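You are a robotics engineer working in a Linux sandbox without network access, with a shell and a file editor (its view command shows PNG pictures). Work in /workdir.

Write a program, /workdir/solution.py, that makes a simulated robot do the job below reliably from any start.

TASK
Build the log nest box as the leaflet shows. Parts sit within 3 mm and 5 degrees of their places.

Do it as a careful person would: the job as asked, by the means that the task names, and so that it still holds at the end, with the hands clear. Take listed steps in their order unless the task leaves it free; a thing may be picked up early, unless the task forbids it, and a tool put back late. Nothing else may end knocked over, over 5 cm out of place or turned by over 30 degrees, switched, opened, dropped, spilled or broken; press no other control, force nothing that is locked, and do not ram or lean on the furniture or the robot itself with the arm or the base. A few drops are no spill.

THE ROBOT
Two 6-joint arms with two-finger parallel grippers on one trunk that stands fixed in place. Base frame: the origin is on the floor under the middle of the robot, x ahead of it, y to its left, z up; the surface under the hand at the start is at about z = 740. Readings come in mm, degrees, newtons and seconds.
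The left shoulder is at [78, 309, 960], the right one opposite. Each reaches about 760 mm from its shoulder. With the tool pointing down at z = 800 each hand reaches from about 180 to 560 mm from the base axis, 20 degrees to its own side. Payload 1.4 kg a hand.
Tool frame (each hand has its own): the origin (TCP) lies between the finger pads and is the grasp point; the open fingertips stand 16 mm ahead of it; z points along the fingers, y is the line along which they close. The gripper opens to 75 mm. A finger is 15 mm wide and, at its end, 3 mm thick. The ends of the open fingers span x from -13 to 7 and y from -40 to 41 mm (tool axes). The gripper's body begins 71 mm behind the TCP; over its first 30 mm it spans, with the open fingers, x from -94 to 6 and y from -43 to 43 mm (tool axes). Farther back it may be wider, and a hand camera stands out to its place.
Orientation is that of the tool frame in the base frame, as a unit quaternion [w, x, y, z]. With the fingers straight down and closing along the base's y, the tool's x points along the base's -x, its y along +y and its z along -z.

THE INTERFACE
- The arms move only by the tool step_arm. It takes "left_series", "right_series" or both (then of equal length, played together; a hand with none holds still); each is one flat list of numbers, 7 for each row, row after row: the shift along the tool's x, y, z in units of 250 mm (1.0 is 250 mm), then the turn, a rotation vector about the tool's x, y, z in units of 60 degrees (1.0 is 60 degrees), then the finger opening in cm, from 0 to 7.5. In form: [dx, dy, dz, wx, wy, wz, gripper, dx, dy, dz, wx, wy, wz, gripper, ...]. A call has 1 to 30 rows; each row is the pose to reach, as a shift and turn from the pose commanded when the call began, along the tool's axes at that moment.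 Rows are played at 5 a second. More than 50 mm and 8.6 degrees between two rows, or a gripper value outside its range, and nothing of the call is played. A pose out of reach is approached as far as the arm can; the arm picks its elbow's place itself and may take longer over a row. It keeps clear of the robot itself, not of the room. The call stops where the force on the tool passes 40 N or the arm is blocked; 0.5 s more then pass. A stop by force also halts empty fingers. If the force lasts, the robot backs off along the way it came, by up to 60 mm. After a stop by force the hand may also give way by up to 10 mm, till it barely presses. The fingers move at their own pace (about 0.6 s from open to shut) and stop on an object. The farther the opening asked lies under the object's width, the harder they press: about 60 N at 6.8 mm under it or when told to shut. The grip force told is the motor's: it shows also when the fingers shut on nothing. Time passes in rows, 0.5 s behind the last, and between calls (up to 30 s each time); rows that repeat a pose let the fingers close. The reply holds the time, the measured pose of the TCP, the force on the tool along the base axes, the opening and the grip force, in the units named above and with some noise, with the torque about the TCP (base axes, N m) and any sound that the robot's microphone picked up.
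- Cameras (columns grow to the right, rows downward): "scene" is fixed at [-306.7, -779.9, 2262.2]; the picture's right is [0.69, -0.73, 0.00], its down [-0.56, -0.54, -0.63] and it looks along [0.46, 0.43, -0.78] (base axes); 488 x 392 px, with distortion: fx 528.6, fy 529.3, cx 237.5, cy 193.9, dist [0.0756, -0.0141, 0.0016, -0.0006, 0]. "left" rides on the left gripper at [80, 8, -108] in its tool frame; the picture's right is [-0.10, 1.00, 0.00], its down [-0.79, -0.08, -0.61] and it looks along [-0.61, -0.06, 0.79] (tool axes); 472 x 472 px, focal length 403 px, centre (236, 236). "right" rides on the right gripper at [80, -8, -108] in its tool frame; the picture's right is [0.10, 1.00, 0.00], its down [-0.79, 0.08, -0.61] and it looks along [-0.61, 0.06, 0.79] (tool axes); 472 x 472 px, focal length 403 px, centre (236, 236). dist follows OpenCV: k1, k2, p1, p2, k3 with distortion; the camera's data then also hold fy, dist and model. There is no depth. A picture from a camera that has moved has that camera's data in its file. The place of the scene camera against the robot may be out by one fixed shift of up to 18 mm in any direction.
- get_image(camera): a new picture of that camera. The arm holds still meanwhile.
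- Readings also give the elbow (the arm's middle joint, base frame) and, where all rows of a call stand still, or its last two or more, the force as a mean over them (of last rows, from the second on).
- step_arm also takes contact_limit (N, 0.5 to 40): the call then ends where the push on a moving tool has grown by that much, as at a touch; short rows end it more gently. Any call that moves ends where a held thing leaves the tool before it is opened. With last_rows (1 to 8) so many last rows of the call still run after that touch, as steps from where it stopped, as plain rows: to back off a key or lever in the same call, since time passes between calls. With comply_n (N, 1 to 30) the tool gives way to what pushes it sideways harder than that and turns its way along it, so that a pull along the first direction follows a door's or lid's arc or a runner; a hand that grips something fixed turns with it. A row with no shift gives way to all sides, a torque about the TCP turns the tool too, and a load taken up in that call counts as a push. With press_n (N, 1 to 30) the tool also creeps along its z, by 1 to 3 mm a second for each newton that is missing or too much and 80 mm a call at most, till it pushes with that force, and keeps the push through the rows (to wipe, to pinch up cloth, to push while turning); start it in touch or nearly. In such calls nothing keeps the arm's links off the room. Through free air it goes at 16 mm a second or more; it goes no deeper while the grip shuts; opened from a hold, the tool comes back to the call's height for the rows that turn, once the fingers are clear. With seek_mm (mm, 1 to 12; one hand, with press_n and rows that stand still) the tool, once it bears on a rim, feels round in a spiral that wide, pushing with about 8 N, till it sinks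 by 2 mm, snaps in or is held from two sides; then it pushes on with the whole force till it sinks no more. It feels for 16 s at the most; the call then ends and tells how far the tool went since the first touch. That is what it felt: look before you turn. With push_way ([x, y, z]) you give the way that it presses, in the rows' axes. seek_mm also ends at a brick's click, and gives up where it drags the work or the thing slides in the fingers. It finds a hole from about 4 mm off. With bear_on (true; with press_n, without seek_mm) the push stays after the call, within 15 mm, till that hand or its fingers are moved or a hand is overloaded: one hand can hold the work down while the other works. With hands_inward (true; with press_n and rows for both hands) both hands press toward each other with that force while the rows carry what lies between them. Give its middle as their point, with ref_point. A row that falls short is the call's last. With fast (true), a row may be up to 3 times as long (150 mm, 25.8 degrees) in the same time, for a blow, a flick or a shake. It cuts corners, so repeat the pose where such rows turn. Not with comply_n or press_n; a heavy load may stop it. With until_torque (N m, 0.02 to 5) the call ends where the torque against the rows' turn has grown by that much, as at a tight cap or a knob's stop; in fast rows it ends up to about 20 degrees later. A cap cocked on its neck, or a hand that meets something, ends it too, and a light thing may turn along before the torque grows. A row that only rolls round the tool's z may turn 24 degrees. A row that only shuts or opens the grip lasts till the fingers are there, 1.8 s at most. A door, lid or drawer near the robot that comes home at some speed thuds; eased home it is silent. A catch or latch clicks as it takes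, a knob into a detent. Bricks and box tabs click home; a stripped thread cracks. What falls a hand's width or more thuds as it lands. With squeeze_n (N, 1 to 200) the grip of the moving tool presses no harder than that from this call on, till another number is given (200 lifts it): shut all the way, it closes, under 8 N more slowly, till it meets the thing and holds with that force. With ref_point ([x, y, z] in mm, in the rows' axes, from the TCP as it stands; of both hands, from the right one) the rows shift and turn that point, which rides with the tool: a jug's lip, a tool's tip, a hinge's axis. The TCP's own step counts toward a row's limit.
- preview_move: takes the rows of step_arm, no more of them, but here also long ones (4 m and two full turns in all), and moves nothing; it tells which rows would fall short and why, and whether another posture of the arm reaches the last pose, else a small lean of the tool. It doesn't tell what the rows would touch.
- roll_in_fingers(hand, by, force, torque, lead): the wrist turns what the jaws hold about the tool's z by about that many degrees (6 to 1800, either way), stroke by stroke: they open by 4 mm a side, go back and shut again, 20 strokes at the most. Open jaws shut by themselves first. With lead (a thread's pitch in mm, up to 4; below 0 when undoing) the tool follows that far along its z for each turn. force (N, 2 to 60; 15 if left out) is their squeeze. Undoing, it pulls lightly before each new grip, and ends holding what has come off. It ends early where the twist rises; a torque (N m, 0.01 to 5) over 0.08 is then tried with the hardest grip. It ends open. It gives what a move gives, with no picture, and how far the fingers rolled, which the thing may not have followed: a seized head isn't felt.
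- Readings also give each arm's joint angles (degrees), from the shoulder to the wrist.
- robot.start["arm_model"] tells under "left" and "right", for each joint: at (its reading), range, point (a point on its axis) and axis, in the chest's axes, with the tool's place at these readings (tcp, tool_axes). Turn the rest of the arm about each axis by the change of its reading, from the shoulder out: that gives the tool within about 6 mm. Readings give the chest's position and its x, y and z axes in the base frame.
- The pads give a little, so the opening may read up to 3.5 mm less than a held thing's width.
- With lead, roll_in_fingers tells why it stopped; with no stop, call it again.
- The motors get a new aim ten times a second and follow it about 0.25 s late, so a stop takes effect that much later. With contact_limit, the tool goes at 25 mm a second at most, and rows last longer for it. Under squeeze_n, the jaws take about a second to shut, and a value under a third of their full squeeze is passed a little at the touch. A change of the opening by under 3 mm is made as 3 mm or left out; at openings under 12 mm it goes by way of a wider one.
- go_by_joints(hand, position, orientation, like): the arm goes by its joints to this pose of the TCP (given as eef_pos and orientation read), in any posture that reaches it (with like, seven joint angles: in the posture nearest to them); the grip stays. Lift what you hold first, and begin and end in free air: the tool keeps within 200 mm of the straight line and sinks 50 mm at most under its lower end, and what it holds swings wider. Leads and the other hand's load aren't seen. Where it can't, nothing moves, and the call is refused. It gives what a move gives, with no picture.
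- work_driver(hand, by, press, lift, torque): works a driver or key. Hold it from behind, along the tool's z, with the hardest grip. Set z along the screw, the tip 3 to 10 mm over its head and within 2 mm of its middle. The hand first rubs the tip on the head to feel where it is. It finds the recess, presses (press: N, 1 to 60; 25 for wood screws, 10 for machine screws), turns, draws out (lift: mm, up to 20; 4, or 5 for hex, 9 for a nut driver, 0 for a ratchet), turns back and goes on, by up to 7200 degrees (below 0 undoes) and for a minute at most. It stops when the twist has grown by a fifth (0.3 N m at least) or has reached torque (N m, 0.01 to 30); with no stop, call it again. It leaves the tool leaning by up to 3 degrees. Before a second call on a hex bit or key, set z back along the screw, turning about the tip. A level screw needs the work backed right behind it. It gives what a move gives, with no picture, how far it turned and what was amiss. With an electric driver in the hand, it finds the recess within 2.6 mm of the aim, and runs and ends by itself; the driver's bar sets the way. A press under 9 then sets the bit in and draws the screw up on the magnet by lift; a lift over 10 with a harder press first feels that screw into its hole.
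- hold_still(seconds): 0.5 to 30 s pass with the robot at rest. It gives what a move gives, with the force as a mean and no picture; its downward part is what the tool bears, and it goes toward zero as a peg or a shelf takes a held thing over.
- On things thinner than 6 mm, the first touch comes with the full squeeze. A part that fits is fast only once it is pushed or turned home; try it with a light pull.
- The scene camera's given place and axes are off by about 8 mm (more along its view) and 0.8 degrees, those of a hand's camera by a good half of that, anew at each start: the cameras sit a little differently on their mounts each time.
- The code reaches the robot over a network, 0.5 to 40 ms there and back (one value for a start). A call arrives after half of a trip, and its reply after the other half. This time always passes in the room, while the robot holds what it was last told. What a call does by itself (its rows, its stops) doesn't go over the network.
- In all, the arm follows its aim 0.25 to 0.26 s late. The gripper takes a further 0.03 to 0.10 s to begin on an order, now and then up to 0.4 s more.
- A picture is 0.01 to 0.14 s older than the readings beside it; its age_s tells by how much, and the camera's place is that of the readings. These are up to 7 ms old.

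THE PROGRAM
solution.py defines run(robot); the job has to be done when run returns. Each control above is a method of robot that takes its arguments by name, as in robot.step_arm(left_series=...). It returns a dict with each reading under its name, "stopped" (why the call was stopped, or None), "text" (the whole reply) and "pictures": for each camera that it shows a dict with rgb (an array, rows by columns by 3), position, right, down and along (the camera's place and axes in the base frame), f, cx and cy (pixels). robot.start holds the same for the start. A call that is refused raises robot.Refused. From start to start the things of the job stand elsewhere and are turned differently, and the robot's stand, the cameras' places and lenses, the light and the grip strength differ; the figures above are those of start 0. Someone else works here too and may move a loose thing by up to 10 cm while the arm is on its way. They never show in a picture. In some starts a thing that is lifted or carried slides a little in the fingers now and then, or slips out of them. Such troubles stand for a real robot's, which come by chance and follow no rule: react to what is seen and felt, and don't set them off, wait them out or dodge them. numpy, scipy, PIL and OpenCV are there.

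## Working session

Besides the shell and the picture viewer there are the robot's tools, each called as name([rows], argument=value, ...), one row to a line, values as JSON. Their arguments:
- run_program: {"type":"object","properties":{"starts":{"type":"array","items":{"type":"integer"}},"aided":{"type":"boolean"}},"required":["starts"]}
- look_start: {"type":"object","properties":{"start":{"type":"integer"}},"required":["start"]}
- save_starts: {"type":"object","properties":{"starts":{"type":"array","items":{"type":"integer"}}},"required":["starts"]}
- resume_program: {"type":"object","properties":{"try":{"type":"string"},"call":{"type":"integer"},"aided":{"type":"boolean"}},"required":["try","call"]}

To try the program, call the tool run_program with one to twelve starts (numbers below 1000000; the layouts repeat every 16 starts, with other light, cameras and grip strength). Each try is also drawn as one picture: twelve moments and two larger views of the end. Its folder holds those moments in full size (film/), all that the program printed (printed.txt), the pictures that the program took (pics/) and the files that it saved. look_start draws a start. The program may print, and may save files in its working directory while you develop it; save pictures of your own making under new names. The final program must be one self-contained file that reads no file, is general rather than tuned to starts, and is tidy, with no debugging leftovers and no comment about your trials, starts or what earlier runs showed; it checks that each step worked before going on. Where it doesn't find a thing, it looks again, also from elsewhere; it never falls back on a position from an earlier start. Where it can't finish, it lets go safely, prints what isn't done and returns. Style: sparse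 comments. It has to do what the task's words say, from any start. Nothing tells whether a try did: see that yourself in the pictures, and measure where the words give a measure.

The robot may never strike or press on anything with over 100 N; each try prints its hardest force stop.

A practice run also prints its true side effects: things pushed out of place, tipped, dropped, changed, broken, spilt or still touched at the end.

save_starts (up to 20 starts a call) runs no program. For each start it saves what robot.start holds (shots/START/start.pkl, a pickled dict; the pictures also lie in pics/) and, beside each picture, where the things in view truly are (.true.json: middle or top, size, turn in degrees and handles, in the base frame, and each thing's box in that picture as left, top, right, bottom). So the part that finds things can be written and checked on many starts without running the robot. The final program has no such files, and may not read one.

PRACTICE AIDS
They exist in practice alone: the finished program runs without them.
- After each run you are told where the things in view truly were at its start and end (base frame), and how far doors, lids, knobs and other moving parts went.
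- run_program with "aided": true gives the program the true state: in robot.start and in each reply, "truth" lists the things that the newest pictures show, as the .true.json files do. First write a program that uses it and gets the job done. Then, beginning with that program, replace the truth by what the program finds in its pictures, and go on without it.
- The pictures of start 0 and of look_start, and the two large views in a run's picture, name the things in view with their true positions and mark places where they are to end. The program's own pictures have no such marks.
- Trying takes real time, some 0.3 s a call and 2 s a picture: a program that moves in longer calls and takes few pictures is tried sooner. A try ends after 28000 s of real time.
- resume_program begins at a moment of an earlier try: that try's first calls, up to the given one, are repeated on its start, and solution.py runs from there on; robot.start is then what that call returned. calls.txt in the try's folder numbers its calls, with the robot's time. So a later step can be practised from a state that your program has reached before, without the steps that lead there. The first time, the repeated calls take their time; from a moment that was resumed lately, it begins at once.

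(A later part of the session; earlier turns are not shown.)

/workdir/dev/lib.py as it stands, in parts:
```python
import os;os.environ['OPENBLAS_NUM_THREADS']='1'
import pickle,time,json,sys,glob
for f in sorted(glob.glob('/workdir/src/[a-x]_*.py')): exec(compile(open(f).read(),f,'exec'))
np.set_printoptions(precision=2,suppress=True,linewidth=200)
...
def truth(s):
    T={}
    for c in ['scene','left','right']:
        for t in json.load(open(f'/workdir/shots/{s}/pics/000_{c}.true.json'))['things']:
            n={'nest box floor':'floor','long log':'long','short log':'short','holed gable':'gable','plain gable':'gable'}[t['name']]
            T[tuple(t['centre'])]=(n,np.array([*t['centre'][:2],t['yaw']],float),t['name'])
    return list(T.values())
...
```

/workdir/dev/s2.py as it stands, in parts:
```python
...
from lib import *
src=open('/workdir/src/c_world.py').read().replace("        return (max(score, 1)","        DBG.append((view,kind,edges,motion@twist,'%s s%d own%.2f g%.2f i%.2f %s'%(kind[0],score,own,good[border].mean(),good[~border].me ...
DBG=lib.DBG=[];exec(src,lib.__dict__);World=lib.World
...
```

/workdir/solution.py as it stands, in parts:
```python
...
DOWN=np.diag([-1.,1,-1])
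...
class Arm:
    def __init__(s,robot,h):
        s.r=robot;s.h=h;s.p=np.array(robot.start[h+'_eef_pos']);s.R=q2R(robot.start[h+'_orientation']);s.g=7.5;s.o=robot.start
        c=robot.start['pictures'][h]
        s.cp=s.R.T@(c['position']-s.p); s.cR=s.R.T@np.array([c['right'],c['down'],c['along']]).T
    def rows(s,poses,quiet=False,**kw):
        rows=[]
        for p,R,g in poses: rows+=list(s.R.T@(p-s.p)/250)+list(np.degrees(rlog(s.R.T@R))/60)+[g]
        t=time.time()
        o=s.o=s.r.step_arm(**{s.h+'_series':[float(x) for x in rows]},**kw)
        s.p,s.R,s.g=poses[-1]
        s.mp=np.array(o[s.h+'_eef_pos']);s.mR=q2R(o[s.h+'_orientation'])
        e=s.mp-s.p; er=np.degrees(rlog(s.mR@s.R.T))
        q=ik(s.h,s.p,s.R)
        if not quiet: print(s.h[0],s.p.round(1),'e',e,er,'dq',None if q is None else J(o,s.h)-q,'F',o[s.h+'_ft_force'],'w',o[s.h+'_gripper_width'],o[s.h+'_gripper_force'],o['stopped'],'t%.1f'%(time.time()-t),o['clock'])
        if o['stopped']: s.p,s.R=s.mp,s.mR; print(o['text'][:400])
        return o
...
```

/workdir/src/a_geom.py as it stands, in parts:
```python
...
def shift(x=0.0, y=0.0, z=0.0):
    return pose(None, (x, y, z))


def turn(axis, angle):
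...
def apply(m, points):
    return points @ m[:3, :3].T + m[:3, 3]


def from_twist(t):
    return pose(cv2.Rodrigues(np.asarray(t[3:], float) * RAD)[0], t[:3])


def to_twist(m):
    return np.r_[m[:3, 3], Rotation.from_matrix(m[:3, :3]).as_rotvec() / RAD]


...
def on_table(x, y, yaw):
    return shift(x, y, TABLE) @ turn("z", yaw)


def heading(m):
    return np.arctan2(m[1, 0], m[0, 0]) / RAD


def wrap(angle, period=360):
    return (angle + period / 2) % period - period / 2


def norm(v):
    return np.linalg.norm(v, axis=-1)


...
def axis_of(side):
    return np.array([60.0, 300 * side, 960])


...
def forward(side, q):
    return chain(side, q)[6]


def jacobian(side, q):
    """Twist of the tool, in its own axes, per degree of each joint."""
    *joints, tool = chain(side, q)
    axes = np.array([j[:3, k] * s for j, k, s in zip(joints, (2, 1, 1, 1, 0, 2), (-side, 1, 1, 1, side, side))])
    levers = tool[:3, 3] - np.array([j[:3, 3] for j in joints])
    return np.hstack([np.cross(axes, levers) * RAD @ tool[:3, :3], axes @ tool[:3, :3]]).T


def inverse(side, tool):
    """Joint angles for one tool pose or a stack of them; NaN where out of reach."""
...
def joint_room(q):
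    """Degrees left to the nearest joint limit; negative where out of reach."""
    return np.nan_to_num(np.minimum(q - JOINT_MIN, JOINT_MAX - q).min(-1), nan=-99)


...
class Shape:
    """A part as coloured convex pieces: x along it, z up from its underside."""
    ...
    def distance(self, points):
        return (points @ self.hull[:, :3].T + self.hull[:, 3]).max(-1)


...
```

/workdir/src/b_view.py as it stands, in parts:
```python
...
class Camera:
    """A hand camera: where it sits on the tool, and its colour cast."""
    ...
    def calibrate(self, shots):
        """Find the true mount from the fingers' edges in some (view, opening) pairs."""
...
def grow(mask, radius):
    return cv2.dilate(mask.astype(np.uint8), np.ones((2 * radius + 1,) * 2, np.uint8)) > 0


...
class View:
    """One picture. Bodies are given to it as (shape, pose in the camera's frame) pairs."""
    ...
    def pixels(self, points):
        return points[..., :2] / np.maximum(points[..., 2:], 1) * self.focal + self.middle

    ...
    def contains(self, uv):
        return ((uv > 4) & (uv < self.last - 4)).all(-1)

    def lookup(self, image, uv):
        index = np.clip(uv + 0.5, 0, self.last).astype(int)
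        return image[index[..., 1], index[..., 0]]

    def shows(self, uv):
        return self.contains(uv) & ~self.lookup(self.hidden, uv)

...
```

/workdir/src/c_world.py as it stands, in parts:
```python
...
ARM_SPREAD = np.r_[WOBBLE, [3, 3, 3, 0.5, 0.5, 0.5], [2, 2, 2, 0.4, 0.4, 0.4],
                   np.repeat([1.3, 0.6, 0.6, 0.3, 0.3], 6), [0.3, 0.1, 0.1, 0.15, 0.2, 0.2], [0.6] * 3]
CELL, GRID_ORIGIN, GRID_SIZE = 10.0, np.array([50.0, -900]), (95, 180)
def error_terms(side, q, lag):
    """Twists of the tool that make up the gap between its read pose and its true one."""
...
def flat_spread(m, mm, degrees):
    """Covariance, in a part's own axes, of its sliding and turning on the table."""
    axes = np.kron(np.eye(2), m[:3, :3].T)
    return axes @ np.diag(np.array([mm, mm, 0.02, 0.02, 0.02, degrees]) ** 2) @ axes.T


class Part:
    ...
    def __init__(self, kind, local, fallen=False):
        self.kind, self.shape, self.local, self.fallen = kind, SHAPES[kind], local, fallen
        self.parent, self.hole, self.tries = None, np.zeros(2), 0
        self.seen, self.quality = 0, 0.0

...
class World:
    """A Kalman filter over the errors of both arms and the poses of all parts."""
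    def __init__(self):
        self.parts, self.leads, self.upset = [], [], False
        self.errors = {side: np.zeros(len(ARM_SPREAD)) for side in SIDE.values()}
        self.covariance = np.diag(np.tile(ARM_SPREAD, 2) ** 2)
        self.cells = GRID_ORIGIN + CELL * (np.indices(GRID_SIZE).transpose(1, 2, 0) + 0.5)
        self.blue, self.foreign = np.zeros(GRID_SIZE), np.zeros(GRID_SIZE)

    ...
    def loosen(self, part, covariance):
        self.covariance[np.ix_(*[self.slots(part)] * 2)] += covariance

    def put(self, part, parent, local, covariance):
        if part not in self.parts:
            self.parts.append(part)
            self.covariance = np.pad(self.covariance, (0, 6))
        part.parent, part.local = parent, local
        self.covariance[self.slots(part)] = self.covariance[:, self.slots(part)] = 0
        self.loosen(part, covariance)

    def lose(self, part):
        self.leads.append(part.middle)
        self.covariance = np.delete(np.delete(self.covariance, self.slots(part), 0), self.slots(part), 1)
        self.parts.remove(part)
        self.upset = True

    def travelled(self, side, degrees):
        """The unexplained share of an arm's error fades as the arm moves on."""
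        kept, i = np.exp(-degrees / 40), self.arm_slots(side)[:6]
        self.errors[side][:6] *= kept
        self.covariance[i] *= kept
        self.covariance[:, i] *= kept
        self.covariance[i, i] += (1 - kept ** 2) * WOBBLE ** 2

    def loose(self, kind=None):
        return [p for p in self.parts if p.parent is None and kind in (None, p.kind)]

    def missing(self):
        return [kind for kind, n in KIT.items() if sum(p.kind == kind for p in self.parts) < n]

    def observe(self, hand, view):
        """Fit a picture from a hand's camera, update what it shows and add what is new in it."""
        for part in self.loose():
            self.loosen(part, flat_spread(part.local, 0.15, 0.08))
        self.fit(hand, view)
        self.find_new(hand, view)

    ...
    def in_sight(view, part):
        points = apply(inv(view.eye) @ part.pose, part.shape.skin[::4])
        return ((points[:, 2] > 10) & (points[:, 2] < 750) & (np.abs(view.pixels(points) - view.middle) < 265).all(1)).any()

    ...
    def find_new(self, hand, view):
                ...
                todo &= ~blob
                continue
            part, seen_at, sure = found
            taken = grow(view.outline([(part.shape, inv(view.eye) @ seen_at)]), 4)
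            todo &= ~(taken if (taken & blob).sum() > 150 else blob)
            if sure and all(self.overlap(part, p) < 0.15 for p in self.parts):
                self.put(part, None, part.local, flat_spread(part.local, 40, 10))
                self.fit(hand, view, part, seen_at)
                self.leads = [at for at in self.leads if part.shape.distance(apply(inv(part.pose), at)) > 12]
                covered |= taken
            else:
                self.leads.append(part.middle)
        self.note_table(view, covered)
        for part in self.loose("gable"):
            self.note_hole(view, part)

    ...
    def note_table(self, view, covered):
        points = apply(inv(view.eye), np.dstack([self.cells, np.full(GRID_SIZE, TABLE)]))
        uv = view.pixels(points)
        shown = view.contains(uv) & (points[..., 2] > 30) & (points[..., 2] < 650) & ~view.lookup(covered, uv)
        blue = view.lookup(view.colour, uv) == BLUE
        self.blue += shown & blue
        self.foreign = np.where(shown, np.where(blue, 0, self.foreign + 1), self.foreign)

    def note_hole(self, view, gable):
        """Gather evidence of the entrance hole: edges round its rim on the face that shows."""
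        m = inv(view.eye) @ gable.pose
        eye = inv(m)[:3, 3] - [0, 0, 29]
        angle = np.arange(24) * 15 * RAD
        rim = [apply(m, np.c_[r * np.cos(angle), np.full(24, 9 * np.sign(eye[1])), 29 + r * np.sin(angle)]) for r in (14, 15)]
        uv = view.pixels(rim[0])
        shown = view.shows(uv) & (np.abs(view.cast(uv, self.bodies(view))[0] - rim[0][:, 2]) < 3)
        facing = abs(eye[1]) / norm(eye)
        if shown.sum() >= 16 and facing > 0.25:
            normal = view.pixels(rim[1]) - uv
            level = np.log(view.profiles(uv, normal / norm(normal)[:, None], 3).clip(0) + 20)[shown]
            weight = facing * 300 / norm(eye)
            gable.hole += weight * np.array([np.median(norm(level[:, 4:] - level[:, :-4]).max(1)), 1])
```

```bash
cd /workdir; python3 - <<'E'
s=open('/workdir/src/c_world.py').read()
def rep(a,b):
    global s
    assert s.count(a)>=1,a
    s=s.replace(a,b)
rep("[0.3, 0.1, 0.1, 0.15, 0.2, 0.2], [0.6] * 3]","[0.05] * 6, [0.4] * 3]\nBACKLASH = np.array([0.18, 0.05, 0.02, 0, 0.08, 0.03])")
rep("        self.errors = {side: np.zeros(len(ARM_SPREAD)) for side in SIDE.values()}","        self.errors = {side: np.r_[np.zeros(48), -BACKLASH, 0.15, 0.05, 0.05] for side in SIDE.values()}")
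rep("        self.parent, self.hole, self.tries = None, np.zeros(2), 0\n","        self.parent, self.seat, self.hole, self.tries = None, None, np.zeros(2), 0\n")
rep("        self.leads.append(part.middle)\n        self.covariance = np.delete","        self.searched[norm(self.cells - part.middle[:2]) < 200] = 0\n        self.covariance = np.delete")
rep("        self.blue, self.foreign = np.zeros(GRID_SIZE), np.zeros(GRID_SIZE)","        self.blue, self.foreign, self.searched = np.zeros((3, *GRID_SIZE))")
rep("                self.leads = [at for at in self.leads if part.shape.distance(apply(inv(part.pose), at)) > 12]\n","                self.leads = [p for p in self.leads if part.shape.distance(apply(inv(part.pose), p.middle)) > 10]\n")
rep('''            else:
                self.leads.append(part.middle)
''','''            else:
                same = [p for p in self.leads if norm(p.middle - part.middle) < 30]
                part.tries = max([p.tries for p in same], default=0)
                self.leads = [p for p in self.leads if p not in same] + [part]
''')
rep('''        shown = view.contains(uv) & (points[..., 2] > 30) & (points[..., 2] < 650) & ~view.lookup(covered, uv)
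''','''        shown = view.shows(uv) & (points[..., 2] > 30) & (points[..., 2] < 600)
        self.searched += shown
        shown &= ~view.lookup(covered, uv)
''')
rep('''    def note_hole(self''','''    def table_top(self):
        """The grid cells that lie on the table."""
        blue = cv2.morphologyEx((self.blue > 0).astype(np.uint8), cv2.MORPH_OPEN, np.ones((3, 3), np.uint8))
        count, labels, stats, _ = cv2.connectedComponentsWithStats(blue)
        top = np.zeros_like(blue)
        if count > 1:
            cv2.fillConvexPoly(top, cv2.convexHull(cv2.findNonZero((labels == 1 + stats[1:, 4].argmax()).astype(np.uint8))), 1)
        return top > 0

    def cell_of(self, points):
        index = np.clip((points[..., :2] - GRID_ORIGIN) / CELL, 0, np.array(GRID_SIZE) - 1).astype(int)
        return index[..., 0], index[..., 1]

    def note_hole(self''')
open('/workdir/src/c_world.py','w').write(s)
E
cat > src/d_hand.py <<'E'
# ---------------------------------------------------------------- arms

FRICTION = np.array([0.25, 0.8, 0.45, 0.35, 0.3, 0.4])
STIFFNESS = np.array([80, 80, 80, 10, 10, 10.0]) * 1000 * RAD


def lattice(xs, ys, zs, step=17):
    """Points on the surface of a box."""
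    points = box(*(np.linspace(a, b, int((b - a) / step) + 2) for a, b in (xs, ys, zs)))
    return points[((points == points.min(0)) | (points == points.max(0))).any(1)]


FINGER_POINTS = np.array([(x, y, z) for z, back, thick in ((16, -6, 3), (6, -13, 4.5), (-4, -22, 6), (-14, -31, 8),
                                                           (-28, -43, 14), (-43, -56, 20), (-60, -68, 25))
                          for x in np.linspace(back, 6.5, 2 - back // 20) for y in (0, thick)])
BODY_POINTS = np.vstack([lattice((-94, 10), (-46, 46), (-101, -66)), lattice((-85, 5), (-42, 42), (-190, -120), 35),
                         lattice((70, 108), (-26, 26), (-136, -98))])


def hand_points(opening):
    finger = FINGER_POINTS + [0, opening / 2, 0]
    return np.vstack([finger, finger * [1, -1, 1], BODY_POINTS])


def between(a, b, step=12):
    """Poses along the straight way from a to b, without a."""
    twist = to_twist(inv(a) @ b)
    n = int(max(norm(twist[:3]) / step, norm(twist[3:]) * 3 / step)) + 1
    return [a @ from_twist(twist * (i + 1) / n) for i in range(n)]


def polar(side, bearing, radius, height, pitch=0):
    return pose(None, axis_of(side) * [1, 1, 0]) @ turn("z", bearing * side) @ shift(radius, 0, height) @ turn("y", -pitch) @ DOWN


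class Stopped(Exception):
    """A move did not run to its end."""


class Hand:
    """An arm with its gripper and camera. Poses given to it are true poses, not read ones."""

    def __init__(self, robot, name, world):
        self.robot, self.name, self.side, self.world = robot, name, SIDE[name], world
        self.camera, self.held, self.view = Camera(self.side), None, None
        self.aim, self.grip, self.sag, self.joints = None, 75.0, np.array([0, 0.15, 0.12, 0, 0, 0]), None
        self.home = inverse(self.side, polar(self.side, 22, 215, 1000))
        self.read(robot.start)

    def read(self, reply):
        self.reading = pose(Rotation.from_quat(np.roll(reply[self.name + "_orientation"], -1)).as_matrix(),
                            reply[self.name + "_eef_pos"])
        self.opening, joints = reply[self.name + "_gripper_width"], inverse(self.side, self.reading)
        if np.isnan(joints).any():
            joints = np.delete(reply[self.name + "_joint angles"], 2)
        if self.joints is not None:
            self.world.travelled(self.side, np.abs(joints - self.joints).sum())
        self.joints = joints
        self.aim = joints if self.aim is None else self.aim
        self.lag = np.clip((self.aim + self.sag - joints) / FRICTION, -1, 1)

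    def error(self, q, lag):
        return from_twist(error_terms(self.side, q, lag) @ self.world.errors[self.side])

    @property
    def pose(self):
        return self.reading @ self.error(self.joints, self.lag)

    def pose_at(self, q):
        return forward(self.side, q) @ self.error(q, np.zeros(6))

    def solve(self, tool, near=None):
        """Joint readings that put the tool truly at a pose; NaN where there are none."""
        q = inverse(self.side, tool) if near is None else near
        if np.isnan(q).any():
            q = inverse(self.side, shift(*(axis_of(self.side) - tool[:3, 3]) * 0.05) @ tool)
        for _ in range(2):
            if not np.isnan(q).any():
                q = inverse(self.side, tool @ inv(self.error(q, np.zeros(6))))
        return q

    def jump(self, q):
        """An absolute move, after which the commanded pose is known exactly."""
        m = forward(self.side, q)
        reply = self.robot.go_by_joints(hand=self.name, position=m[:3, 3].tolist(),
                                        orientation=np.roll(Rotation.from_matrix(m[:3, :3]).as_quat(), 1).tolist())
        self.aim = q
        self.read(reply)

    def play(self, path, grip=None, pace=1.0, **options):
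        """Run through joint commands, adding rows where the steps are too long."""
        self.grip = self.grip if grip is None else grip
        rows, last = [], self.aim
        for q in path:
            for n in itertools.count(1):
                steps = [last + (q - last) * i / n for i in range(n + 1)]
                poses = [forward(self.side, s) for s in steps]
                moves = [to_twist(inv(a) @ b) for a, b in zip(poses, poses[1:])]
                if all(norm(t[:3]) < 48 * pace and norm(t[3:]) < 8.3 * pace for t in moves):
                    break
            rows, last = rows + steps[1:], q
        for i in range(0, len(rows), 30):
            back, chunk = inv(forward(self.side, self.aim)), rows[i:i + 30]
            series = [[*to_twist(back @ forward(self.side, q)) / np.repeat([250, 60], 3), self.grip / 10] for q in chunk]
            reply = self.robot.step_arm(**{self.name + "_series": np.ravel(series).tolist()}, **options)
            self.aim = None if reply["stopped"] else chunk[-1]
            self.read(reply)
            if reply["stopped"]:
                raise Stopped(reply["stopped"])

    def dither(self, q, size=2.1, rows=7):
        """A fading shiver that leaves each joint in the middle of its friction band."""
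        swings = np.linspace(size, 1.0, rows) * (-1) ** np.arange(rows)
        return [q - self.sag + FRICTION * [1, 1, -1, 1, 1, 1] * s for s in swings] + [q - self.sag]

    def settle(self, path, grip=None, pace=1.0):
        self.play([q - self.sag for q in path] + self.dither(path[-1]), grip, pace)
        self.sag += 0.35 * np.clip(self.joints - path[-1], -0.6, 0.6)

    def line(self, goal, step=12, start=None):
        """Joint path of a straight move, as far as it is within reach."""
        path, q = [], self.joints
        for m in between(self.pose if start is None else start, goal, step):
            q = self.solve(m, q)
            if joint_room(q) < -3:
                break
            path.append(q)
        return path

    def leading(self, path):
        """Commands that lead a slow path by the joints' friction."""
        steps = np.diff([self.joints, *path], axis=0)
        return list(path - self.sag + FRICTION * np.clip(steps / 0.12, -1, 1)) if path else []

    def glide(self, goal, step=12, grip=None):
        self.play(self.leading(self.line(goal, step)), grip)

    def give(self, force):
        """Change of the joint commands that makes the tool push with a force in newtons."""
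        return jacobian(self.side, self.joints)[:3].T @ (self.reading[:3, :3].T @ force) / RAD / STIFFNESS

    def fingers(self, grip, **options):
        self.play([self.aim], grip, **options)

    def snap(self):
        return self.robot.get_image(camera=self.name)["pictures"][self.name]

    def look(self, picture=None):
        self.view = View(picture or self.snap(), self.camera, self.opening)
        self.world.observe(self, self.view)
        self.view.maps = {}


E
cat > src/e_plan.py <<'E'
# ---------------------------------------------------------------- planning

class Seat:
    """Where a part belongs, in the floor's frame, and the seats that carry it."""

    def __init__(self, name, kind, local, below=(), holed=None):
        self.name, self.kind, self.local, self.below, self.holed, self.part = name, kind, local, below, holed, None


def make_seats(front):
    """The leaflet's steps. front is the sign of the floor's y at the entrance."""
    seats, lengthwise = [], turn("z", 90)
    for k in range(4):
        below = seats[-2:]
        seats += [Seat(f"long log {2 * k + i + 1}", "long", shift(s * SHORT_NOTCH, 0, 16 + 28 * k) @ lengthwise, below)
                  for i, s in enumerate((1, -1))]
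        kind, below = "short" if k < 3 else "gable", seats[-2:]
        seats += [Seat(f"short log {2 * k + i + 1}" if k < 3 else ("plain gable", "holed gable")[i], kind,
                       shift(0, s * LONG_NOTCH, 30 + 28 * k), below, s == front if k == 3 else None)
                  for i, s in enumerate((-front, front))]
    return seats + [Seat("ridge log", "ridge", shift(z=165.4) @ lengthwise, seats[-2:]),
                    Seat("roof", "roof", shift(z=127.2) @ lengthwise, seats[-2:])]


class Grasps:
    """Ways to take a kind of part: tool poses in the part's frame, cheapest first."""

    # height of the fingertips over the underside, width there, opening, offsets along the part
    TABLE_OF = {"long": (4, 18, 36, (-14, -28, -42)), "short": (4, 18, 36, (-12, -24, -32)),
                "gable": (29, 18, 40, (-20, -30)), "ridge": (2.5, 15, 33, (-14, -28, -40)),
                "roof": (66, 14, 32, (-6, -18, -45, -75)), "floor": (18.5, 18, 40, (0, -16, -32))}

    def __init__(self, kind):
        tips, self.width, opening, offsets = self.TABLE_OF[kind]
        rows = []
        for lane, facing, offset, pitch, tilt in itertools.product(
                (-LONG_NOTCH, LONG_NOTCH) if kind == "floor" else (0,), (0, 180), offsets, (0, 8, 15, 21, 27, 33, 38),
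                (0, *np.outer((8, 15, 22, 28, 34, 40), (1, -1)).ravel())):
            lean = turn("x", tilt) @ turn("y", -pitch) @ DOWN
            gap = opening if tilt == 0 else self.width * np.cos(tilt * RAD) + 20 * abs(np.sin(tilt * RAD)) + 9
            lowest = apply(lean, box((6.2,), (-gap / 2 - 3, gap / 2 + 3), (16.2,)))[:, 2].min()
            height = (tips if tilt == 0 else tips - 2) - lowest
            middle = tips + (10 if kind in ("long", "short", "gable") else 6)
            aside = -np.tan(tilt * RAD) * (height - middle)
            cost = abs(pitch - 17) / 14 + (offsets[0] - offset) / 22 + abs(tilt) / 3 + 3 * (tilt != 0)
            rows.append((cost, shift(0, lane) @ turn("z", facing) @ shift(offset, aside, height) @ lean, gap, tilt, offset))
        rows.sort(key=lambda r: r[0])
        self.cost, self.tool, self.opening, self.tilt, self.offset = map(np.array, zip(*rows))


GRASPS = {kind: Grasps(kind) for kind in KIT}
HALF_TURN = turn("z", 180)
BACK_OFF = {"long": 52, "short": 52, "gable": 58, "ridge": 45, "roof": 45, "floor": 50}


class Plan:
    """One hand takes one part with one grasp and brings it to a goal pose."""

    def __init__(self, hand, part, index, cost=0.0, goal=None):
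        grasps = GRASPS[part.kind]
        self.hand, self.part, self.cost, self.goal = hand, part, cost, goal
        self.tool, self.opening, self.tilt = grasps.tool[index], grasps.opening[index], grasps.tilt[index]


def clearance(points, bodies):
    """Least distance from points to (shape, pose) bodies, up to 60 mm."""
    points, least = points.reshape(-1, 3), 60.0
    for shape, m in bodies:
        near = points[norm(points - apply(m, shape.centre)) < norm(shape.size) / 2 + 60]
        if len(near):
            least = min(least, shape.distance(apply(inv(m), near)).min())
    return least


def swept(poses, points):
    poses = np.array(poses)
    return points @ poses[:, :3, :3].transpose(0, 2, 1) + poses[:, None, :3, 3]


class Planner:
    def __init__(self, world, hands):
        self.world, self.hands = world, hands

    def obstacles(self, *ignored):
        return [(p.shape, p.pose) for p in self.world.parts if p not in ignored and not isinstance(p.parent, Hand)]

    @staticmethod
    def reaches(hand, tools, room):
        """Which of many nearby tool poses a hand reaches, allowing for its error about there."""
        raw = inverse(hand.side, tools)
        fine = joint_room(raw) > -12
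        sample = raw[fine.argmax()] if fine.any() else hand.joints
        error = hand.pose_at(sample) @ inv(forward(hand.side, sample))
        return (joint_room(inverse(hand.side, inv(error) @ tools)) > room - 4) & (tools[..., 1, 3] * hand.side > -170)

    def can_work(self, hand, tool, away, opening, bodies, room):
        """Whether a hand can come to a pose from a pose farther away without touching anything."""
        if min(joint_room(hand.solve(m)) - r for m, r in ((tool, room), (away, 2))) < 0:
            return False
        points = swept([away, *between(away, tool, 18)], hand_points(opening))
        body = points[:, -len(BODY_POINTS):]
        return clearance(points, bodies) > 2.5 and clearance(body, bodies) > 9 and body[..., 2].min() > TABLE + 10

    def takes(self, hand, part, bodies=None, at=None, allowed=True):
        """Plans for taking a part, cheapest first."""
        grasps, at = GRASPS[part.kind], part.pose if at is None else at
        bodies = self.obstacles(part) if bodies is None else bodies
        built = isinstance(part.parent, Part)
        for i in np.flatnonzero(self.reaches(hand, at @ grasps.tool, 5) & allowed)[:60]:
            tool = at @ grasps.tool[i]
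            away = shift(z=BACK_OFF[part.kind]) @ tool if built else tool @ shift(z=-BACK_OFF[part.kind])
            near = [b for b in bodies if not built or norm(apply(inv(b[1]), part.middle)[:2]) > 12]
            if self.can_work(hand, tool, away, grasps.opening[i], near, 5):
                yield Plan(hand, part, i, grasps.cost[i])

    def level(self, kind):
        grasps = GRASPS[kind]
        return (grasps.tilt == 0) & (grasps.offset > (-20 if kind == "roof" else -99))

    def can_set(self, hand, kind, grasp, goal, bodies):
        tool = goal @ grasp
        return self.can_work(hand, tool, shift(z=36) @ tool, GRASPS[kind].width + 12, bodies, 7)

    def transfer(self, part, goal, bodies):
        """The cheapest plan that brings a part straight to a goal pose, or to that pose turned half round."""
        best, grasps = None, GRASPS[part.kind]
        for hand, end in itertools.product(self.hands, (goal, goal @ HALF_TURN)):
            allowed = self.level(part.kind) & self.reaches(hand, end @ grasps.tool, 7)
            for plan in self.takes(hand, part, allowed=allowed):
                if self.can_set(hand, part.kind, plan.tool, end, bodies):
                    wrist = hand.solve(end @ plan.tool)
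                    plan.goal, plan.cost = end, plan.cost + abs(wrist[5]) / 90
                    best = plan if best is None or plan.cost < best.cost else best
                    break
        return best

    def free_room(self, ignored=(), extra=()):
        """Per grid cell, the distance to the nearest part or table edge."""
        world = self.world
        taken = ~world.table_top() | (cv2.erode((world.foreign > 0).astype(np.uint8), np.ones((2, 2), np.uint8)) > 0)
        for shape, m in [*self.obstacles(*ignored), *extra]:
            corners = (apply(m, shape.corners)[:, 1::-1] - GRID_ORIGIN[::-1]) / CELL - 0.5
            mask = np.zeros(GRID_SIZE, np.uint8)
            cv2.fillConvexPoly(mask, cv2.convexHull((corners * 16).astype(np.int32)), 1, shift=4)
            taken |= mask > 0
        return cv2.distanceTransform((~taken).astype(np.uint8), cv2.DIST_L2, 5) * CELL

    def spots(self, part, keep_out=()):
        """Free places on the table for a part, as poses, and the room round each."""
        room = self.free_room([part], keep_out)
        xy = self.world.cells[room > 25]
        yaws = np.array([turn("z", a) for a in range(0, 360, 15)])
        poses = np.repeat(yaws[None], len(xy), 0)
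        poses[..., :2, 3], poses[..., 2, 3] = xy[:, None], TABLE
        poses = poses.reshape(-1, 4, 4)
        size = part.shape.size
        lanes = (0,) if size[1] < 30 else np.linspace(-1, 1, 5) * (size[1] / 2 - 9)
        least = room[self.world.cell_of(swept(poses, box(np.linspace(-1, 1, 7) * (size[0] / 2 - 6), lanes, (0,))))].min(1)
        return poses[least > 21], least[least > 21]

    def route(self, hand, goal):
        """A joint path to a goal that keeps the hand, and what it holds, clear of everything."""
        points = hand_points(max(hand.opening, hand.grip))[::2]
        if hand.held:
            points = np.vstack([points, apply(hand.held.local, hand.held.shape.skin)])
        bodies, best = self.obstacles(), None
        errors = [hand.error(q, np.zeros(6)) for q in (hand.joints, goal)]

        def room_at(poses):
            cloud = swept(poses, points)
            return min(clearance(cloud, bodies), cloud[..., 2].min() - TABLE + 4)

        wanted = min(18, room_at([hand.pose]) - 2, room_at([hand.pose_at(goal)]) - 2)
        for height in (0, 815, 850, 885, 920, 955, 985, 1010):
            stops = [hand.joints, *self.raised(hand, hand.joints, height), *self.raised(hand, goal, height)[::-1], goal]
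            qs = np.vstack([np.linspace(a, b, int(np.abs(a - b).max() / 2.5) + 2) for a, b in zip(stops, stops[1:])])
            share = np.abs(qs - qs[0]).sum(1) / (np.abs(qs - qs[0]).sum(1) + np.abs(qs - goal).sum(1) + 1e-9)
            room = room_at([forward(hand.side, q) @ errors[int(s > 0.5)] for q, s in zip(qs, share)])
            if best is None or room > best[0] + 1:
                best = (room, stops[1:])
            if room >= wanted:
                break
        note('route', hand.name, 'h', height, 'room %.0f wanted %.0f' % (best[0], wanted)) if best[0] < wanted else 0  #D
        return best[1]

    @staticmethod
    def raised(hand, q, height):
        """Joint stops that lift the tool to a height, drawing it in where the reach demands."""
        tool, stops = hand.pose_at(q), []
        while tool[2, 3] < height - 3:
            rise, inward = min(35, height - tool[2, 3]), (axis_of(hand.side) - tool[:3, 3])[:2]
            for draw, lean in itertools.product((0, 12, 25, 45), (0, 8, -8)):
                higher = shift(*inward / norm(inward) * draw, rise) @ tool @ turn("y", lean)
                q = hand.solve(higher)
                if joint_room(q) > 0:
                    break
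            else:
                break
            tool = higher
            stops.append(q)
        return stops


E
cat > src/f_task.py <<'E'
# ---------------------------------------------------------------- the job

NOTCHES = {"long": LONG_NOTCH, "short": SHORT_NOTCH, "gable": SHORT_NOTCH, "ridge": LONG_NOTCH, "roof": LONG_NOTCH}
IN_HAND = np.diag([2.5, 0.4, 2.5, 1.2, 2.5, 0.7]) ** 2
IN_SEAT = np.diag([0.9, 0.9, 0.5, 1.5, 0.3, 0.6]) ** 2


class GiveUp(Exception):
    """The job cannot be finished."""


class Builder:
    def __init__(self, robot):
        self.robot, self.world = robot, World()
        self.hands = [Hand(robot, name, self.world) for name in SIDE]
        self.planner, self.seats = Planner(self.world, self.hands), []
        self.lookouts = {}

    @property
    def floor(self):
        return next((p for p in self.world.parts if p.kind == "floor"), None)

    # ---- getting about

    def travel(self, hand, q, grip=None, exact=False):
        for other in self.hands:
            if other is not hand and np.abs(other.joints - other.home).max() > 5:
                other.play(self.planner.route(other, other.home))
        path, pace = self.planner.route(hand, q), 0.8 if hand.held else 1.0
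        if exact:
            hand.settle(path, grip, pace)
        else:
            hand.play(path + [q], grip, pace)

    def recover(self, hand):
        """After a stop the commanded pose is unknown: rise into free air and set it anew."""
        for _ in range(3):
            try:
                hand.play(self.planner.raised(hand, hand.joints, min(hand.pose[2, 3] + 60, 1000)))
                hand.jump(np.clip(hand.joints, JOINT_MIN + 3, JOINT_MAX - 3))
                return
            except (Stopped, self.robot.Refused):
                continue

    # ---- finding the parts

    def prepare(self):
        for hand in sorted(self.hands, key=lambda h: -h.side * h.reading[1, 3]):
            hand.jump(hand.home)
        for hand in self.hands:
            shots = [(self.robot.start["pictures"][hand.name], self.robot.start[hand.name + "_gripper_width"])]
            self.travel(hand, inverse(hand.side, polar(hand.side, -15, 280, 1000)))
            shots.append((hand.snap(), hand.opening))
            hand.camera.calibrate([(View(picture, hand.camera, opening), opening) for picture, opening in shots])
            hand.look(shots[1][0])
            for bearing, radius in ((-42, 350), (-15, 380), (10, 300)):
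                self.travel(hand, inverse(hand.side, polar(hand.side, bearing, radius, 990)), 0)
                hand.look()

    def lookouts_of(self, hand):
        """Many poses to look from, as joints, and the pixels hidden with shut and with open fingers."""
        if hand not in self.lookouts:
            tools = np.array([polar(hand.side, *RNG.uniform((-65, 150, 935, 0), (55, 500, 1020, 22))) @
                              turn("z", RNG.uniform(-70, 70)) for _ in range(900)])
            q = inverse(hand.side, tools)
            fine = (joint_room(q) > 3) & (tools[:, 0, 3] > 190) & (tools[:, 1, 3] * hand.side > -90)
            self.lookouts[hand] = (q[fine], tools[fine], {g: hand.camera.hidden(hand.view, g) for g in (0, 75)})
        return self.lookouts[hand]

    def best_lookout(self, groups, cells=None, facing=None):
        """The view that shows most: whole groups of points, each with a worth, and single grid cells."""
        world, best = self.world, (0.05, None, None, None, None)
        room = cv2.distanceTransform(world.table_top().astype(np.uint8), cv2.DIST_L2, 5)
        for hand in self.hands:
            qs, tools, hidden = self.lookouts_of(hand)
            eyes = hand.pose @ inv(hand.reading) @ tools @ hand.camera.mount
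            backs, view = np.linalg.inv(eyes), hand.view
            safe = (np.abs(tools[:, 1, 3]) < 430) | (room[world.cell_of(tools[:, :3, 3] * [0, 1, 0] + [450, 0, 0])] > 7)
            effort = np.abs(qs - hand.joints).max(1) / 200 + 0.3 * (np.abs(hand.joints - hand.home).max() < 5)

            def shown(points, grip):
                points = swept(backs, points)
                uv = view.pixels(points)
                inside = (np.abs(uv - view.middle) < 215).all(-1) & (points[..., 2] > 100) & (points[..., 2] < 480)
                return inside & ~view.lookup(grow(hidden[grip], 10), uv)

            for grip in hidden:
                hits = np.array([shown(points, grip).all(1) for points, _ in groups]).reshape(-1, len(qs))
                score = np.array([worth for _, worth in groups]) @ hits
                if cells is not None:
                    score = score + shown(cells[0], grip) @ cells[1]
                if facing is not None:
                    towards = eyes[:, :3, 3] - facing[:3, 3]
                    score = score * np.abs(towards @ facing[:3, 1]) / norm(towards)
                score = score * safe / (1 + effort) * RNG.uniform(0.8, 1, len(qs))
                i = score.argmax()
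                if score[i] > best[0]:
                    best = (score[i], hand, qs[i], grip, hits[:, i])
        return best[1:]

    def search(self, needed=None):
        """Look about until all parts are known; with needed, give up on the others sooner."""
        world = self.world
        for count in range(45):
            if not world.missing() or (needed and count >= 10 and needed()):
                return
            leads = [p for p in world.leads if p.tries < 3]
            groups = [(apply(p.pose, p.shape.corners[::3] * [1.15, 1, 1]), 1 / (1 + p.tries)) for p in leads]
            unseen = ((world.searched == 0) & grow(world.table_top(), 5))[::3, ::3]
            cells = np.c_[world.cells[::3, ::3][unseen], np.full(unseen.sum(), TABLE)]
            hand, q, grip, hits = self.best_lookout(groups, (cells, np.full(len(cells), 0.02)))
            if hand is None:
                world.searched[:], world.leads, world.upset = 0, [], True
                continue
            for lead in itertools.compress(leads, hits):
                lead.tries += 1
            note('search', world.missing(), len(leads), 'leads', hits.sum(), 'hits', len(cells), 'cells')  #D
            self.travel(hand, q, grip)
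            hand.look()

    def holed_gable(self):
        """The loose gable with the entrance hole, once the pictures tell."""
        for _ in range(6):
            gables = [p for p in self.world.parts if p.kind == "gable"]
            marks = [p.hole[0] / (p.hole[1] + 1e-6) for p in gables]
            unsure = [p for p, mark in zip(gables, marks) if p.hole[1] < 0.5 and mark < 0.2 and p.parent is None]
            if not unsure or len(gables) < 2:
                break
            hand, q, grip, _ = self.best_lookout([(apply(unsure[0].pose, box((-25, 25), (0,), (5, 55))), 1)], facing=unsure[0].pose)
            if hand:
                self.travel(hand, q, grip)
                hand.look()
        note('holes', marks, [p.hole[1] for p in gables])  #D
        return gables[int(np.argmax(marks))] if len(gables) > 1 or (marks and marks[0] > 0.11) else None

    # ---- taking and setting down

    def approach(self, plan):
        """Bring the open fingers round a part; False if it is no longer there."""
        hand, part = plan.hand, plan.part
        built, back = isinstance(part.parent, Part), BACK_OFF[part.kind]

        def away():
            return shift(z=back) @ part.pose @ plan.tool if built else part.pose @ plan.tool @ shift(z=-back)

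        planned = part.pose
        for attempt in range(3):
            q = hand.solve(away())
            if joint_room(q) < -3:
                return False
            self.travel(hand, q, plan.opening, exact=True)
            hand.look()
            if part not in self.world.parts or norm(part.pose[:3, 3] - planned[:3, 3]) > 15:
                return False
            miss = to_twist(inv(hand.pose) @ away())
            note('approach', part.kind, 'miss', miss, 'seen', part.seen, 'q %.2f %.2f' % (part.quality, hand.view.quality))  #D
            if hand.view.quality > 0.5 and norm(miss[:3]) < 5 and norm(miss[3:]) < 2.5:
                break
        hand.glide(part.pose @ plan.tool, 9)
        miss = to_twist(inv(hand.pose) @ part.pose @ plan.tool)
        note('at grasp', miss)  #D
        if norm(miss[:3]) > (1.5 if plan.tilt else 3):
            hand.play(hand.dither(hand.solve(part.pose @ plan.tool, hand.joints), 1.7, 5))
            note('at grasp', to_twist(inv(hand.pose) @ part.pose @ plan.tool))  #D
        return True

    def pinch(self, plan, force=200):
        hand = plan.hand
        hand.fingers(0, squeeze_n=force)
        note('pinch width', hand.opening, 'tilt', plan.tilt, 'pitch %.0f' % (np.arcsin(abs(plan.tool[0, 2])) / RAD))  #D
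        return abs(hand.opening - GRASPS[plan.part.kind].width) < 2.5 or (plan.tilt != 0 and 12 < hand.opening < 30)

    def let_go(self, hand, opening, rise, along_fingers=False):
        hand.fingers(opening)
        hand.held = None
        hand.glide(hand.pose @ shift(z=-rise) if along_fingers else shift(z=rise) @ hand.pose, 14)

    def pick(self, plan):
        hand, part, world = plan.hand, plan.part, self.world
        part.tries += 1
        if not self.approach(plan):
            return False
        built = isinstance(part.parent, Part)
        if not self.pinch(plan):
            world.loosen(part, flat_spread(part.local, 6, 4))
            self.let_go(hand, plan.opening, BACK_OFF[part.kind], not built)
            hand.look()
            return False
        if part.seat:
            part.seat.part, part.seat = None, None
        world.put(part, hand, self.in_fingers(hand, part), IN_HAND + np.diag([0, 0, 0, plan.tilt / 4, 0, 0]) ** 2)
        hand.held = part
        way = between(hand.pose, shift(z=36) @ hand.pose if built else shift(z=10) @ hand.pose @ shift(z=-38), 14)
        hand.play(hand.leading(hand.line(way[-1], 14)))
        before = part.local  #D
        hand.look()
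        note('in hand', to_twist(inv(before) @ part.local), 'seen', part.seen, 'q %.2f' % part.quality, 'w', hand.opening)  #D
        return self.still_holds(hand)

    @staticmethod
    def in_fingers(hand, part):
        """Pose in the tool's frame of a part that the pads have centred and turned flat between them."""
        m, width = inv(hand.pose) @ part.pose, GRASPS[part.kind].width
        middle = apply(m, part.shape.centre * [1, 1, 0] + [0, 0, apply(inv(m), np.array([0, 0, 8.0]))[2]])
        axis = np.cross(m[:3, 1], [0, np.sign(m[1, 1]), 0])
        angle = np.arcsin(norm(axis)) / RAD
        left = np.clip((hand.opening - width + 0.3) / 0.27, 0, angle) if hand.opening > width + 1 else 0
        square = from_twist(np.r_[0, 0, 0, axis / (norm(axis) + 1e-9) * (angle - left)])
        return shift(*middle * [1, 0, 1]) @ square @ shift(*-middle) @ m

    def still_holds(self, hand):
        if hand.held and hand.opening < 9:
            note('DROPPED', hand.held.kind, hand.held.middle)  #D
            self.world.lose(hand.held)
            hand.held = None
        return hand.held is not None

    def carry(self, hand, goal):
        """Bring the held part to a pose and look; False if it was lost on the way."""
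        q = hand.solve(goal @ inv(hand.held.local))
        if joint_room(q) < -3:
            return False
        self.travel(hand, q, exact=True)
        if self.still_holds(hand):
            self.world.loosen(hand.held, np.diag([0.7, 0.05, 0.7, 0.1, 0.7, 0.1]) ** 2)
            hand.look()
        return self.still_holds(hand)

    def set_down(self, plan):
        hand, part, world = plan.hand, plan.part, self.world
        if not self.carry(hand, shift(z=30) @ plan.goal):
            return False
        hand.glide(shift(z=-1.5) @ plan.goal @ inv(part.local), 7)
        at = part.pose
        world.put(part, None, on_table(*at[:2, 3], heading(at)), flat_spread(at, 3, 2))
        self.let_go(hand, plan.opening, BACK_OFF[part.kind], True)
        hand.look()
        note('set down', part.kind, part in world.parts, part.middle, 'q %.2f' % part.quality)  #D
        part.tries = 0
        return part in world.parts

    def relocate(self, part, usable, keep_out=()):
        """Move a loose part to a free place where usable(pose) holds."""
        planner, best = self.planner, None
        spots, room = planner.spots(part, keep_out)
        bodies = planner.obstacles(part)
        for hand in self.hands:
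            radius = norm(spots[:, :2, 3] - axis_of(hand.side)[:2])
            effort = norm(spots[:, :3, 3] - part.middle) / 400 + np.abs(radius - 370) / 150 + 2 * np.exp((21 - room) / 14)
            for plan in itertools.islice(planner.takes(hand, part), 0, 9, 3):
                turned = inverse(hand.side, spots @ plan.tool)
                order = np.flatnonzero(joint_room(turned) > 8)
                cost = plan.cost + effort[order] + np.abs(turned[order, 5]) / 70 + RNG.random(len(order)) * 0.3
                for k in np.argsort(cost)[:400:8]:
                    goal = spots[order[k]]
                    if best and cost[k] >= best.cost:
                        break
                    tool = goal @ plan.tool
                    if planner.can_work(hand, tool, tool @ shift(z=-55), plan.opening, bodies, 5) and usable(goal):
                        plan.goal, plan.cost, best = goal, cost[k], plan
                        break
        note('relocate', part.kind, part.middle, best and (best.hand.name, best.tilt, best.goal[:2, 3], round(best.cost, 1)))  #D
        return best is not None and self.pick(best) and self.set_down(best)

    def slide(self, plan):
        """Pinch a broad part and draw it over the table to the plan's goal."""
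        hand, part = plan.hand, plan.part
        if not self.approach(plan):
            return
        if self.pinch(plan, 14 if plan.tilt else 200):
            hold = inv(part.pose) @ shift(z=1.5) @ hand.pose
            path = [hand.solve(m @ hold) for m in between(part.pose, plan.goal, 14)]
            hand.play(hand.leading(list(itertools.takewhile(lambda q: joint_room(q) > -3, path))))
            at = hand.pose @ inv(hold)
            self.world.put(part, None, on_table(*at[:2, 3], heading(at)), flat_spread(at, 7, 5))
        self.let_go(hand, plan.opening, BACK_OFF[part.kind], True)
        hand.look()
        note('slid', part.kind, part in self.world.parts, part.middle, heading(part.pose), 'goal', plan.goal[:2, 3], heading(plan.goal))  #D

    def slide_plan(self, part, goal):
        plans, grasps, bodies = [], GRASPS[part.kind], self.planner.obstacles(part)
        for hand in self.hands:
            allowed = self.planner.reaches(hand, goal @ grasps.tool, 5)
            for plan in self.planner.takes(hand, part, allowed=allowed):
                way = [m @ plan.tool for m in between(part.pose, goal, 30)]
                if min(joint_room(hand.solve(m)) for m in way) > 2 and clearance(swept(way, hand_points(plan.opening)), bodies) > 6:
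                    plan.goal = goal
                    plans.append(plan)
                    break
        return min(plans, key=lambda p: p.cost, default=None)

    # ---- the building site

    def seats_for(self, site):
        """The entrance faces the robot."""
        return make_seats(1 if site[:2, 1] @ [-1, 0.1] > 0 else -1)

    def strain(self, site):
        """How awkward the hardest seats are to reach with the floor at a pose."""
        total = 0
        for seat in self.seats_for(site)[-8:]:
            grasps, level = GRASPS[seat.kind], self.planner.level(seat.kind)
            hand = self.hands[seat.kind in ("short", "roof")]
            tools = site @ seat.local @ grasps.tool[level]
            fine = self.planner.reaches(hand, tools, 14) & self.planner.reaches(hand, shift(z=40) @ tools, 9)
            total += grasps.cost[level][fine].min(initial=30)
        return total

    def in_the_way(self, part, goal, margin, end_margin):
        way = between(part.pose, goal, 25)
        return [p for p in self.world.loose() if p is not part and (
            clearance(apply(p.pose, p.shape.skin), [(part.shape, m) for m in way]) < margin or
            clearance(apply(p.pose, p.shape.skin), [(part.shape, goal)]) < end_margin)]

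    def choose_site(self):
        floor, edge = self.floor, cv2.distanceTransform(self.world.table_top().astype(np.uint8), cv2.DIST_L2, 5) * CELL
        yaw, sites = heading(floor.pose), [floor.pose]
        sites += [on_table(x, y, yaw - wrap(yaw, 90)) for x in range(340, 480, 15) for y in range(-60, 61, 20)]
        costs = []
        for site in sites:
            inside = edge[self.world.cell_of(apply(site, floor.shape.corners))].min()
            costs.append(0.5 * self.strain(site) + max(0, 28 - inside) + (site is not sites[0]) * 0.7 +
                         0.7 * len(self.in_the_way(floor, site, 8, 22)))
        note('site', sites[int(np.argmin(costs))][:2, 3], min(costs), 'now', costs[0], floor.middle)  #D
        return sites[int(np.argmin(costs))]

    def usable(self, part, seats, site):
        """A test of whether a part at a pose could later be taken to its seats."""
        seat = [s for s in seats if s.kind == part.kind and (s.part is None or s.part is part)][-1]
        bodies = [b for b in self.planner.obstacles(part, self.floor) if b[1][2, 3] < TABLE + 12]
        bodies += [(SHAPES[s.kind], site @ s.local) for s in seats[:seats.index(seat)]] + [(SHAPES["floor"], site)]
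        grasps, level = GRASPS[part.kind], self.planner.level(part.kind)
        allowed = {hand: level & (self.planner.reaches(hand, site @ seat.local @ grasps.tool, 11) |
                                  self.planner.reaches(hand, site @ seat.local @ HALF_TURN @ grasps.tool, 11))
                   for hand in self.hands}
        return lambda at: any(next(self.planner.takes(hand, part, bodies, at, allowed[hand]), None) for hand in self.hands)

    def set_up_site(self):
        """Bring the floor to where both arms can build on it, clearing its way first."""
        site = None
        for attempt in range(16):
            self.search()
            floor = self.floor
            if floor is None:
                raise GiveUp("the floor was not found")
            if site is None or attempt == 9:
                site = self.choose_site()
            miss = to_twist(inv(site) @ floor.pose)
            if norm(miss[:3]) < 12 and abs(miss[5]) < 6:
                return
            way = [(floor.shape, m) for m in between(floor.pose, site, 30)] + [(SITE_SURROUND, site)]
            blockers = sorted(self.in_the_way(floor, site, 8, 22), key=lambda p: (p.tries, p.middle[0]))
            plan = None if blockers else self.slide_plan(floor, site)
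            if blockers:
                blockers[0].tries += 1
                self.guarded(self.relocate, blockers[0], self.usable(blockers[0], self.seats_for(site), site), way)
            elif plan:
                self.guarded(self.slide, plan)
            else:
                halfway = between(floor.pose, site, 35)
                plan = next(filter(None, (self.slide_plan(floor, m) for m in halfway[-2::-1])), None)
                if plan is None:
                    raise GiveUp("the floor is out of reach")
                self.guarded(self.slide, plan)

    def guarded(self, action, *arguments):
        """Run one action; after a stop or with a part still in hand, get back to a safe state."""
        try:
            done = action(*arguments)
        except (Stopped, self.robot.Refused) as reason:
            note('STOPPED', reason)  #D
            done = False
            for hand in self.hands:
                self.still_holds(hand)
                if np.abs(hand.joints - hand.home).max() > 5:
                    if not hand.held:
                        hand.grip = max(hand.opening, 30)
                    self.recover(hand)
        return done

    # ---- seating a part

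    def target(self, seat):
        """The seat's pose on the floor, moved most of the way to where its supports really are."""
        local = seat.local
        if len(seat.below) == 2 and all(s.part for s in seat.below):
            notch = []
            for s in seat.below:
                crossing = apply(inv(s.local), local[:3, 3]) * [1, 0, 0] + [0, 0, 21]
                if s.part.local[:3, 0] @ s.local[:3, 0] < 0:
                    crossing[0] *= -1
                notch.append(apply(inv(local) @ s.part.local, crossing))
            a, b = sorted(notch, key=lambda n: n[0])
            middle = np.clip((a + b) / 2 * 0.7, -1.5, 1.5)
            local = local @ shift(*middle[:2]) @ turn("z", np.clip(0.7 * (b[1] - a[1]) / (b[0] - a[0]) / RAD, -1, 1))
        return self.floor.pose @ local

    def misfit(self, part, goal):
        """How far the part's two notches are from their places, along the goal's axes."""
        notches = box((-NOTCHES[part.kind], NOTCHES[part.kind]), (0,), (5,))
        return apply(inv(goal) @ part.pose, notches) - notches

    def seat_part(self, plan, seat):
        hand, part, world, floor = plan.hand, plan.part, self.world, self.floor
        flip = np.eye(4) if plan.goal[:3, 0] @ self.target(seat)[:3, 0] > 0 else HALF_TURN

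        def goal():
            return self.target(seat) @ flip

        def joints_for(height):
            return hand.solve(shift(z=height) @ goal() @ inv(part.local), hand.joints)

        def report(tag):  #D
            note(tag, self.misfit(part, goal()).ravel(), 'roll %.1f' % to_twist(inv(goal()) @ part.pose)[3], 'q %.2f/%.2f' % (hand.view.quality, part.quality), part.seen)  #D

        if not self.carry(hand, shift(z=36) @ goal()):
            return False
        report('hover')  #D
        for attempt in range(4):
            for _ in range(4):
                hand.settle([joints_for(19)])
                hand.look()
                if not self.still_holds(hand):
                    return False
                report('above')  #D
                miss = self.misfit(part, goal())
                if np.abs(miss[:, :2]).max() < 1.6 and np.abs(miss[:, 2] - 19).max() < 4:
                    break
            hand.play(hand.leading([joints_for(h) for h in (15, 12, 9, 6, 3, 0, -1.5)]))
            for force in (2, 4, 6, 0):
                world.loosen(floor, flat_spread(floor.local, 0.8, 0.4))
                world.loosen(part, np.diag([0.2, 0.05, 0.2, 0.1, 0.3, 0.1]) ** 2)
                hand.look()
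                report('down')  #D
                seated = self.misfit(part, goal())[:, 2].max() < 2.2
                if seated or not force:
                    break
                hand.play(hand.dither(joints_for(-1) + hand.give(np.array([0, 0, -force])), 2.0, 8))
            if seated:
                break
            hand.glide(shift(z=19) @ goal() @ inv(part.local), 7)
        world.put(part, floor, seat.local @ flip, IN_SEAT)
        seat.part, part.seat = part, seat
        self.let_go(hand, GRASPS[part.kind].width + 13, 50)
        world.loosen(floor, flat_spread(floor.local, 1, 0.5))
        hand.look()
        report('released')  #D
        return True

    def fill(self, seat):
        for attempt in range(8):
            def candidates():
                parts = self.world.loose(seat.kind)
                if seat.kind == "gable" and len(parts) > 1:
                    holed = self.holed_gable()
                    parts = [p for p in parts if (p is holed) == seat.holed]
                return parts

            self.search(candidates)
            parts, site = candidates(), self.floor.pose
            if not parts:
                raise GiveUp(f"no part was found for the {seat.name}")
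            goal = self.target(seat)
            plans = [self.planner.transfer(p, goal, self.above(seat, p)) for p in parts]
            plans = sorted(filter(None, plans), key=lambda p: p.cost + norm(p.part.middle - site[:3, 3]) / 70 + p.part.tries)
            note('---', seat.name, 'plans', len(plans), plans and (plans[0].hand.name, plans[0].part.middle, round(plans[0].cost, 1)))  #D
            if not plans:
                part = min(parts, key=lambda p: p.middle[0] + 50 * p.tries)
                part.tries += 1
                self.guarded(self.relocate, part, self.usable(part, self.seats, site), [(SITE_SURROUND, site)])
            elif self.guarded(self.pick, plans[0]) and self.guarded(self.seat_part, plans[0], seat):
                return
        raise GiveUp(f"the {seat.name} could not be seated")

    def above(self, seat, part):
        """What a hand must keep clear of at a seat: not the parts right under its fingers."""
        under = [s.part for s in self.seats if s.part and norm(s.local[:2, 3] - seat.local[:2, 3]) < 5]
        return self.planner.obstacles(part, self.floor, *under)

    def build(self):
        self.prepare()
        checkpoint(self)  #D
        self.carry_on()

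    def carry_on(self):
        if not self.seats:
            self.set_up_site()
            self.seats = self.seats_for(self.floor.pose)
        for seat in self.seats:
            if seat.part is None:
                checkpoint(self)  #D
                self.fill(seat)


SITE_SURROUND = Shape([(OTHER, box((-125, 125), (-130, 130), (0, 100)))])


def run(robot):
    Builder(robot).build()
E
cat > dev/wrap.py <<'E'


# ---- development wrapper
import pickle as _pk, time as _t, os as _os, sys as _sys, traceback as _tb
np.set_printoptions(precision=1,suppress=True,linewidth=200,legacy='1.25')
class Rec:
    def __init__(s,robot,n=0): s.r=robot;s.start=robot.start;s.Refused=robot.Refused;s.n=n;s.log=[];s.clock=0
    def __getattr__(s,name):
        def call(**kw):
            try: o=getattr(s.r,name)(**kw)
            except s.Refused as e: s.log.append((name,kw,str(e)));raise
            s.n+=1;s.clock=o.get('clock',s.clock)
            if o.get('stopped'): note('STOP',o['stopped'],o['text'][-300:].replace('\n',' | '))
            c={k:v for k,v in o.items() if k!='pictures'};c['pictures']={h:{**p,'rgb':cv2.imencode('.png',p['rgb'])[1]} for h,p in o.get('pictures',{}).items()}
            _pk.dump((name,kw,c),_LOG);_LOG.flush()
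            return o
        return call
def note(*a):
    print('%d'%REC.n,*a,file=_NOTES,flush=True)
class _P(_pk.Pickler):
    def persistent_id(s,o):
        if isinstance(o,Rec): return 'robot'
        if isinstance(o,type) and globals().get(o.__name__) is o: return 'class:'+o.__name__
        if isinstance(o,Shape):
            for k,v in SHAPES.items():
                if v is o: return 'shape:'+k
class _U(_pk.Unpickler):
    def persistent_load(s,i): return REC if i=='robot' else SHAPES[i[6:]] if i.startswith('shape:') else globals()[i[6:]]
def checkpoint(b):
    note('checkpoint t=%.0f cpu=%.0f clock=%.0f'%(_t.time()-_T0,_t.process_time(),REC.clock))
    with open('ck_%04d.pkl'%REC.n,'wb') as f: _P(f).dump((b,RNG.bit_generator.state))
_look=Hand.look
def _dlook(self,picture=None):
    _look(self,picture);v=self.view;P=[p for p in self.world.parts if World.in_sight(v,p)]
    im=v.rgb[...,::-1].astype(np.uint8).copy();st=RNG.bit_generator.state
    _pk.dump((REC.n,self.name,v.eye,v.quality,[(p.kind,p.pose,p.fallen,type(p.parent).__name__,p.quality) for p in self.world.parts]),_VIEWS);_VIEWS.flush()
Hand.look=_dlook
_run=run
def run(robot):
    global REC,_LOG,_NOTES,_T0,_VIEWS
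    _T0=_t.time();_LOG=open('log.pkl','wb');_NOTES=open('notes.txt','w');_VIEWS=open('views.pkl','wb');REC=Rec(robot)
    _pk.dump(robot.start,open('start.pkl','wb'))
    try:
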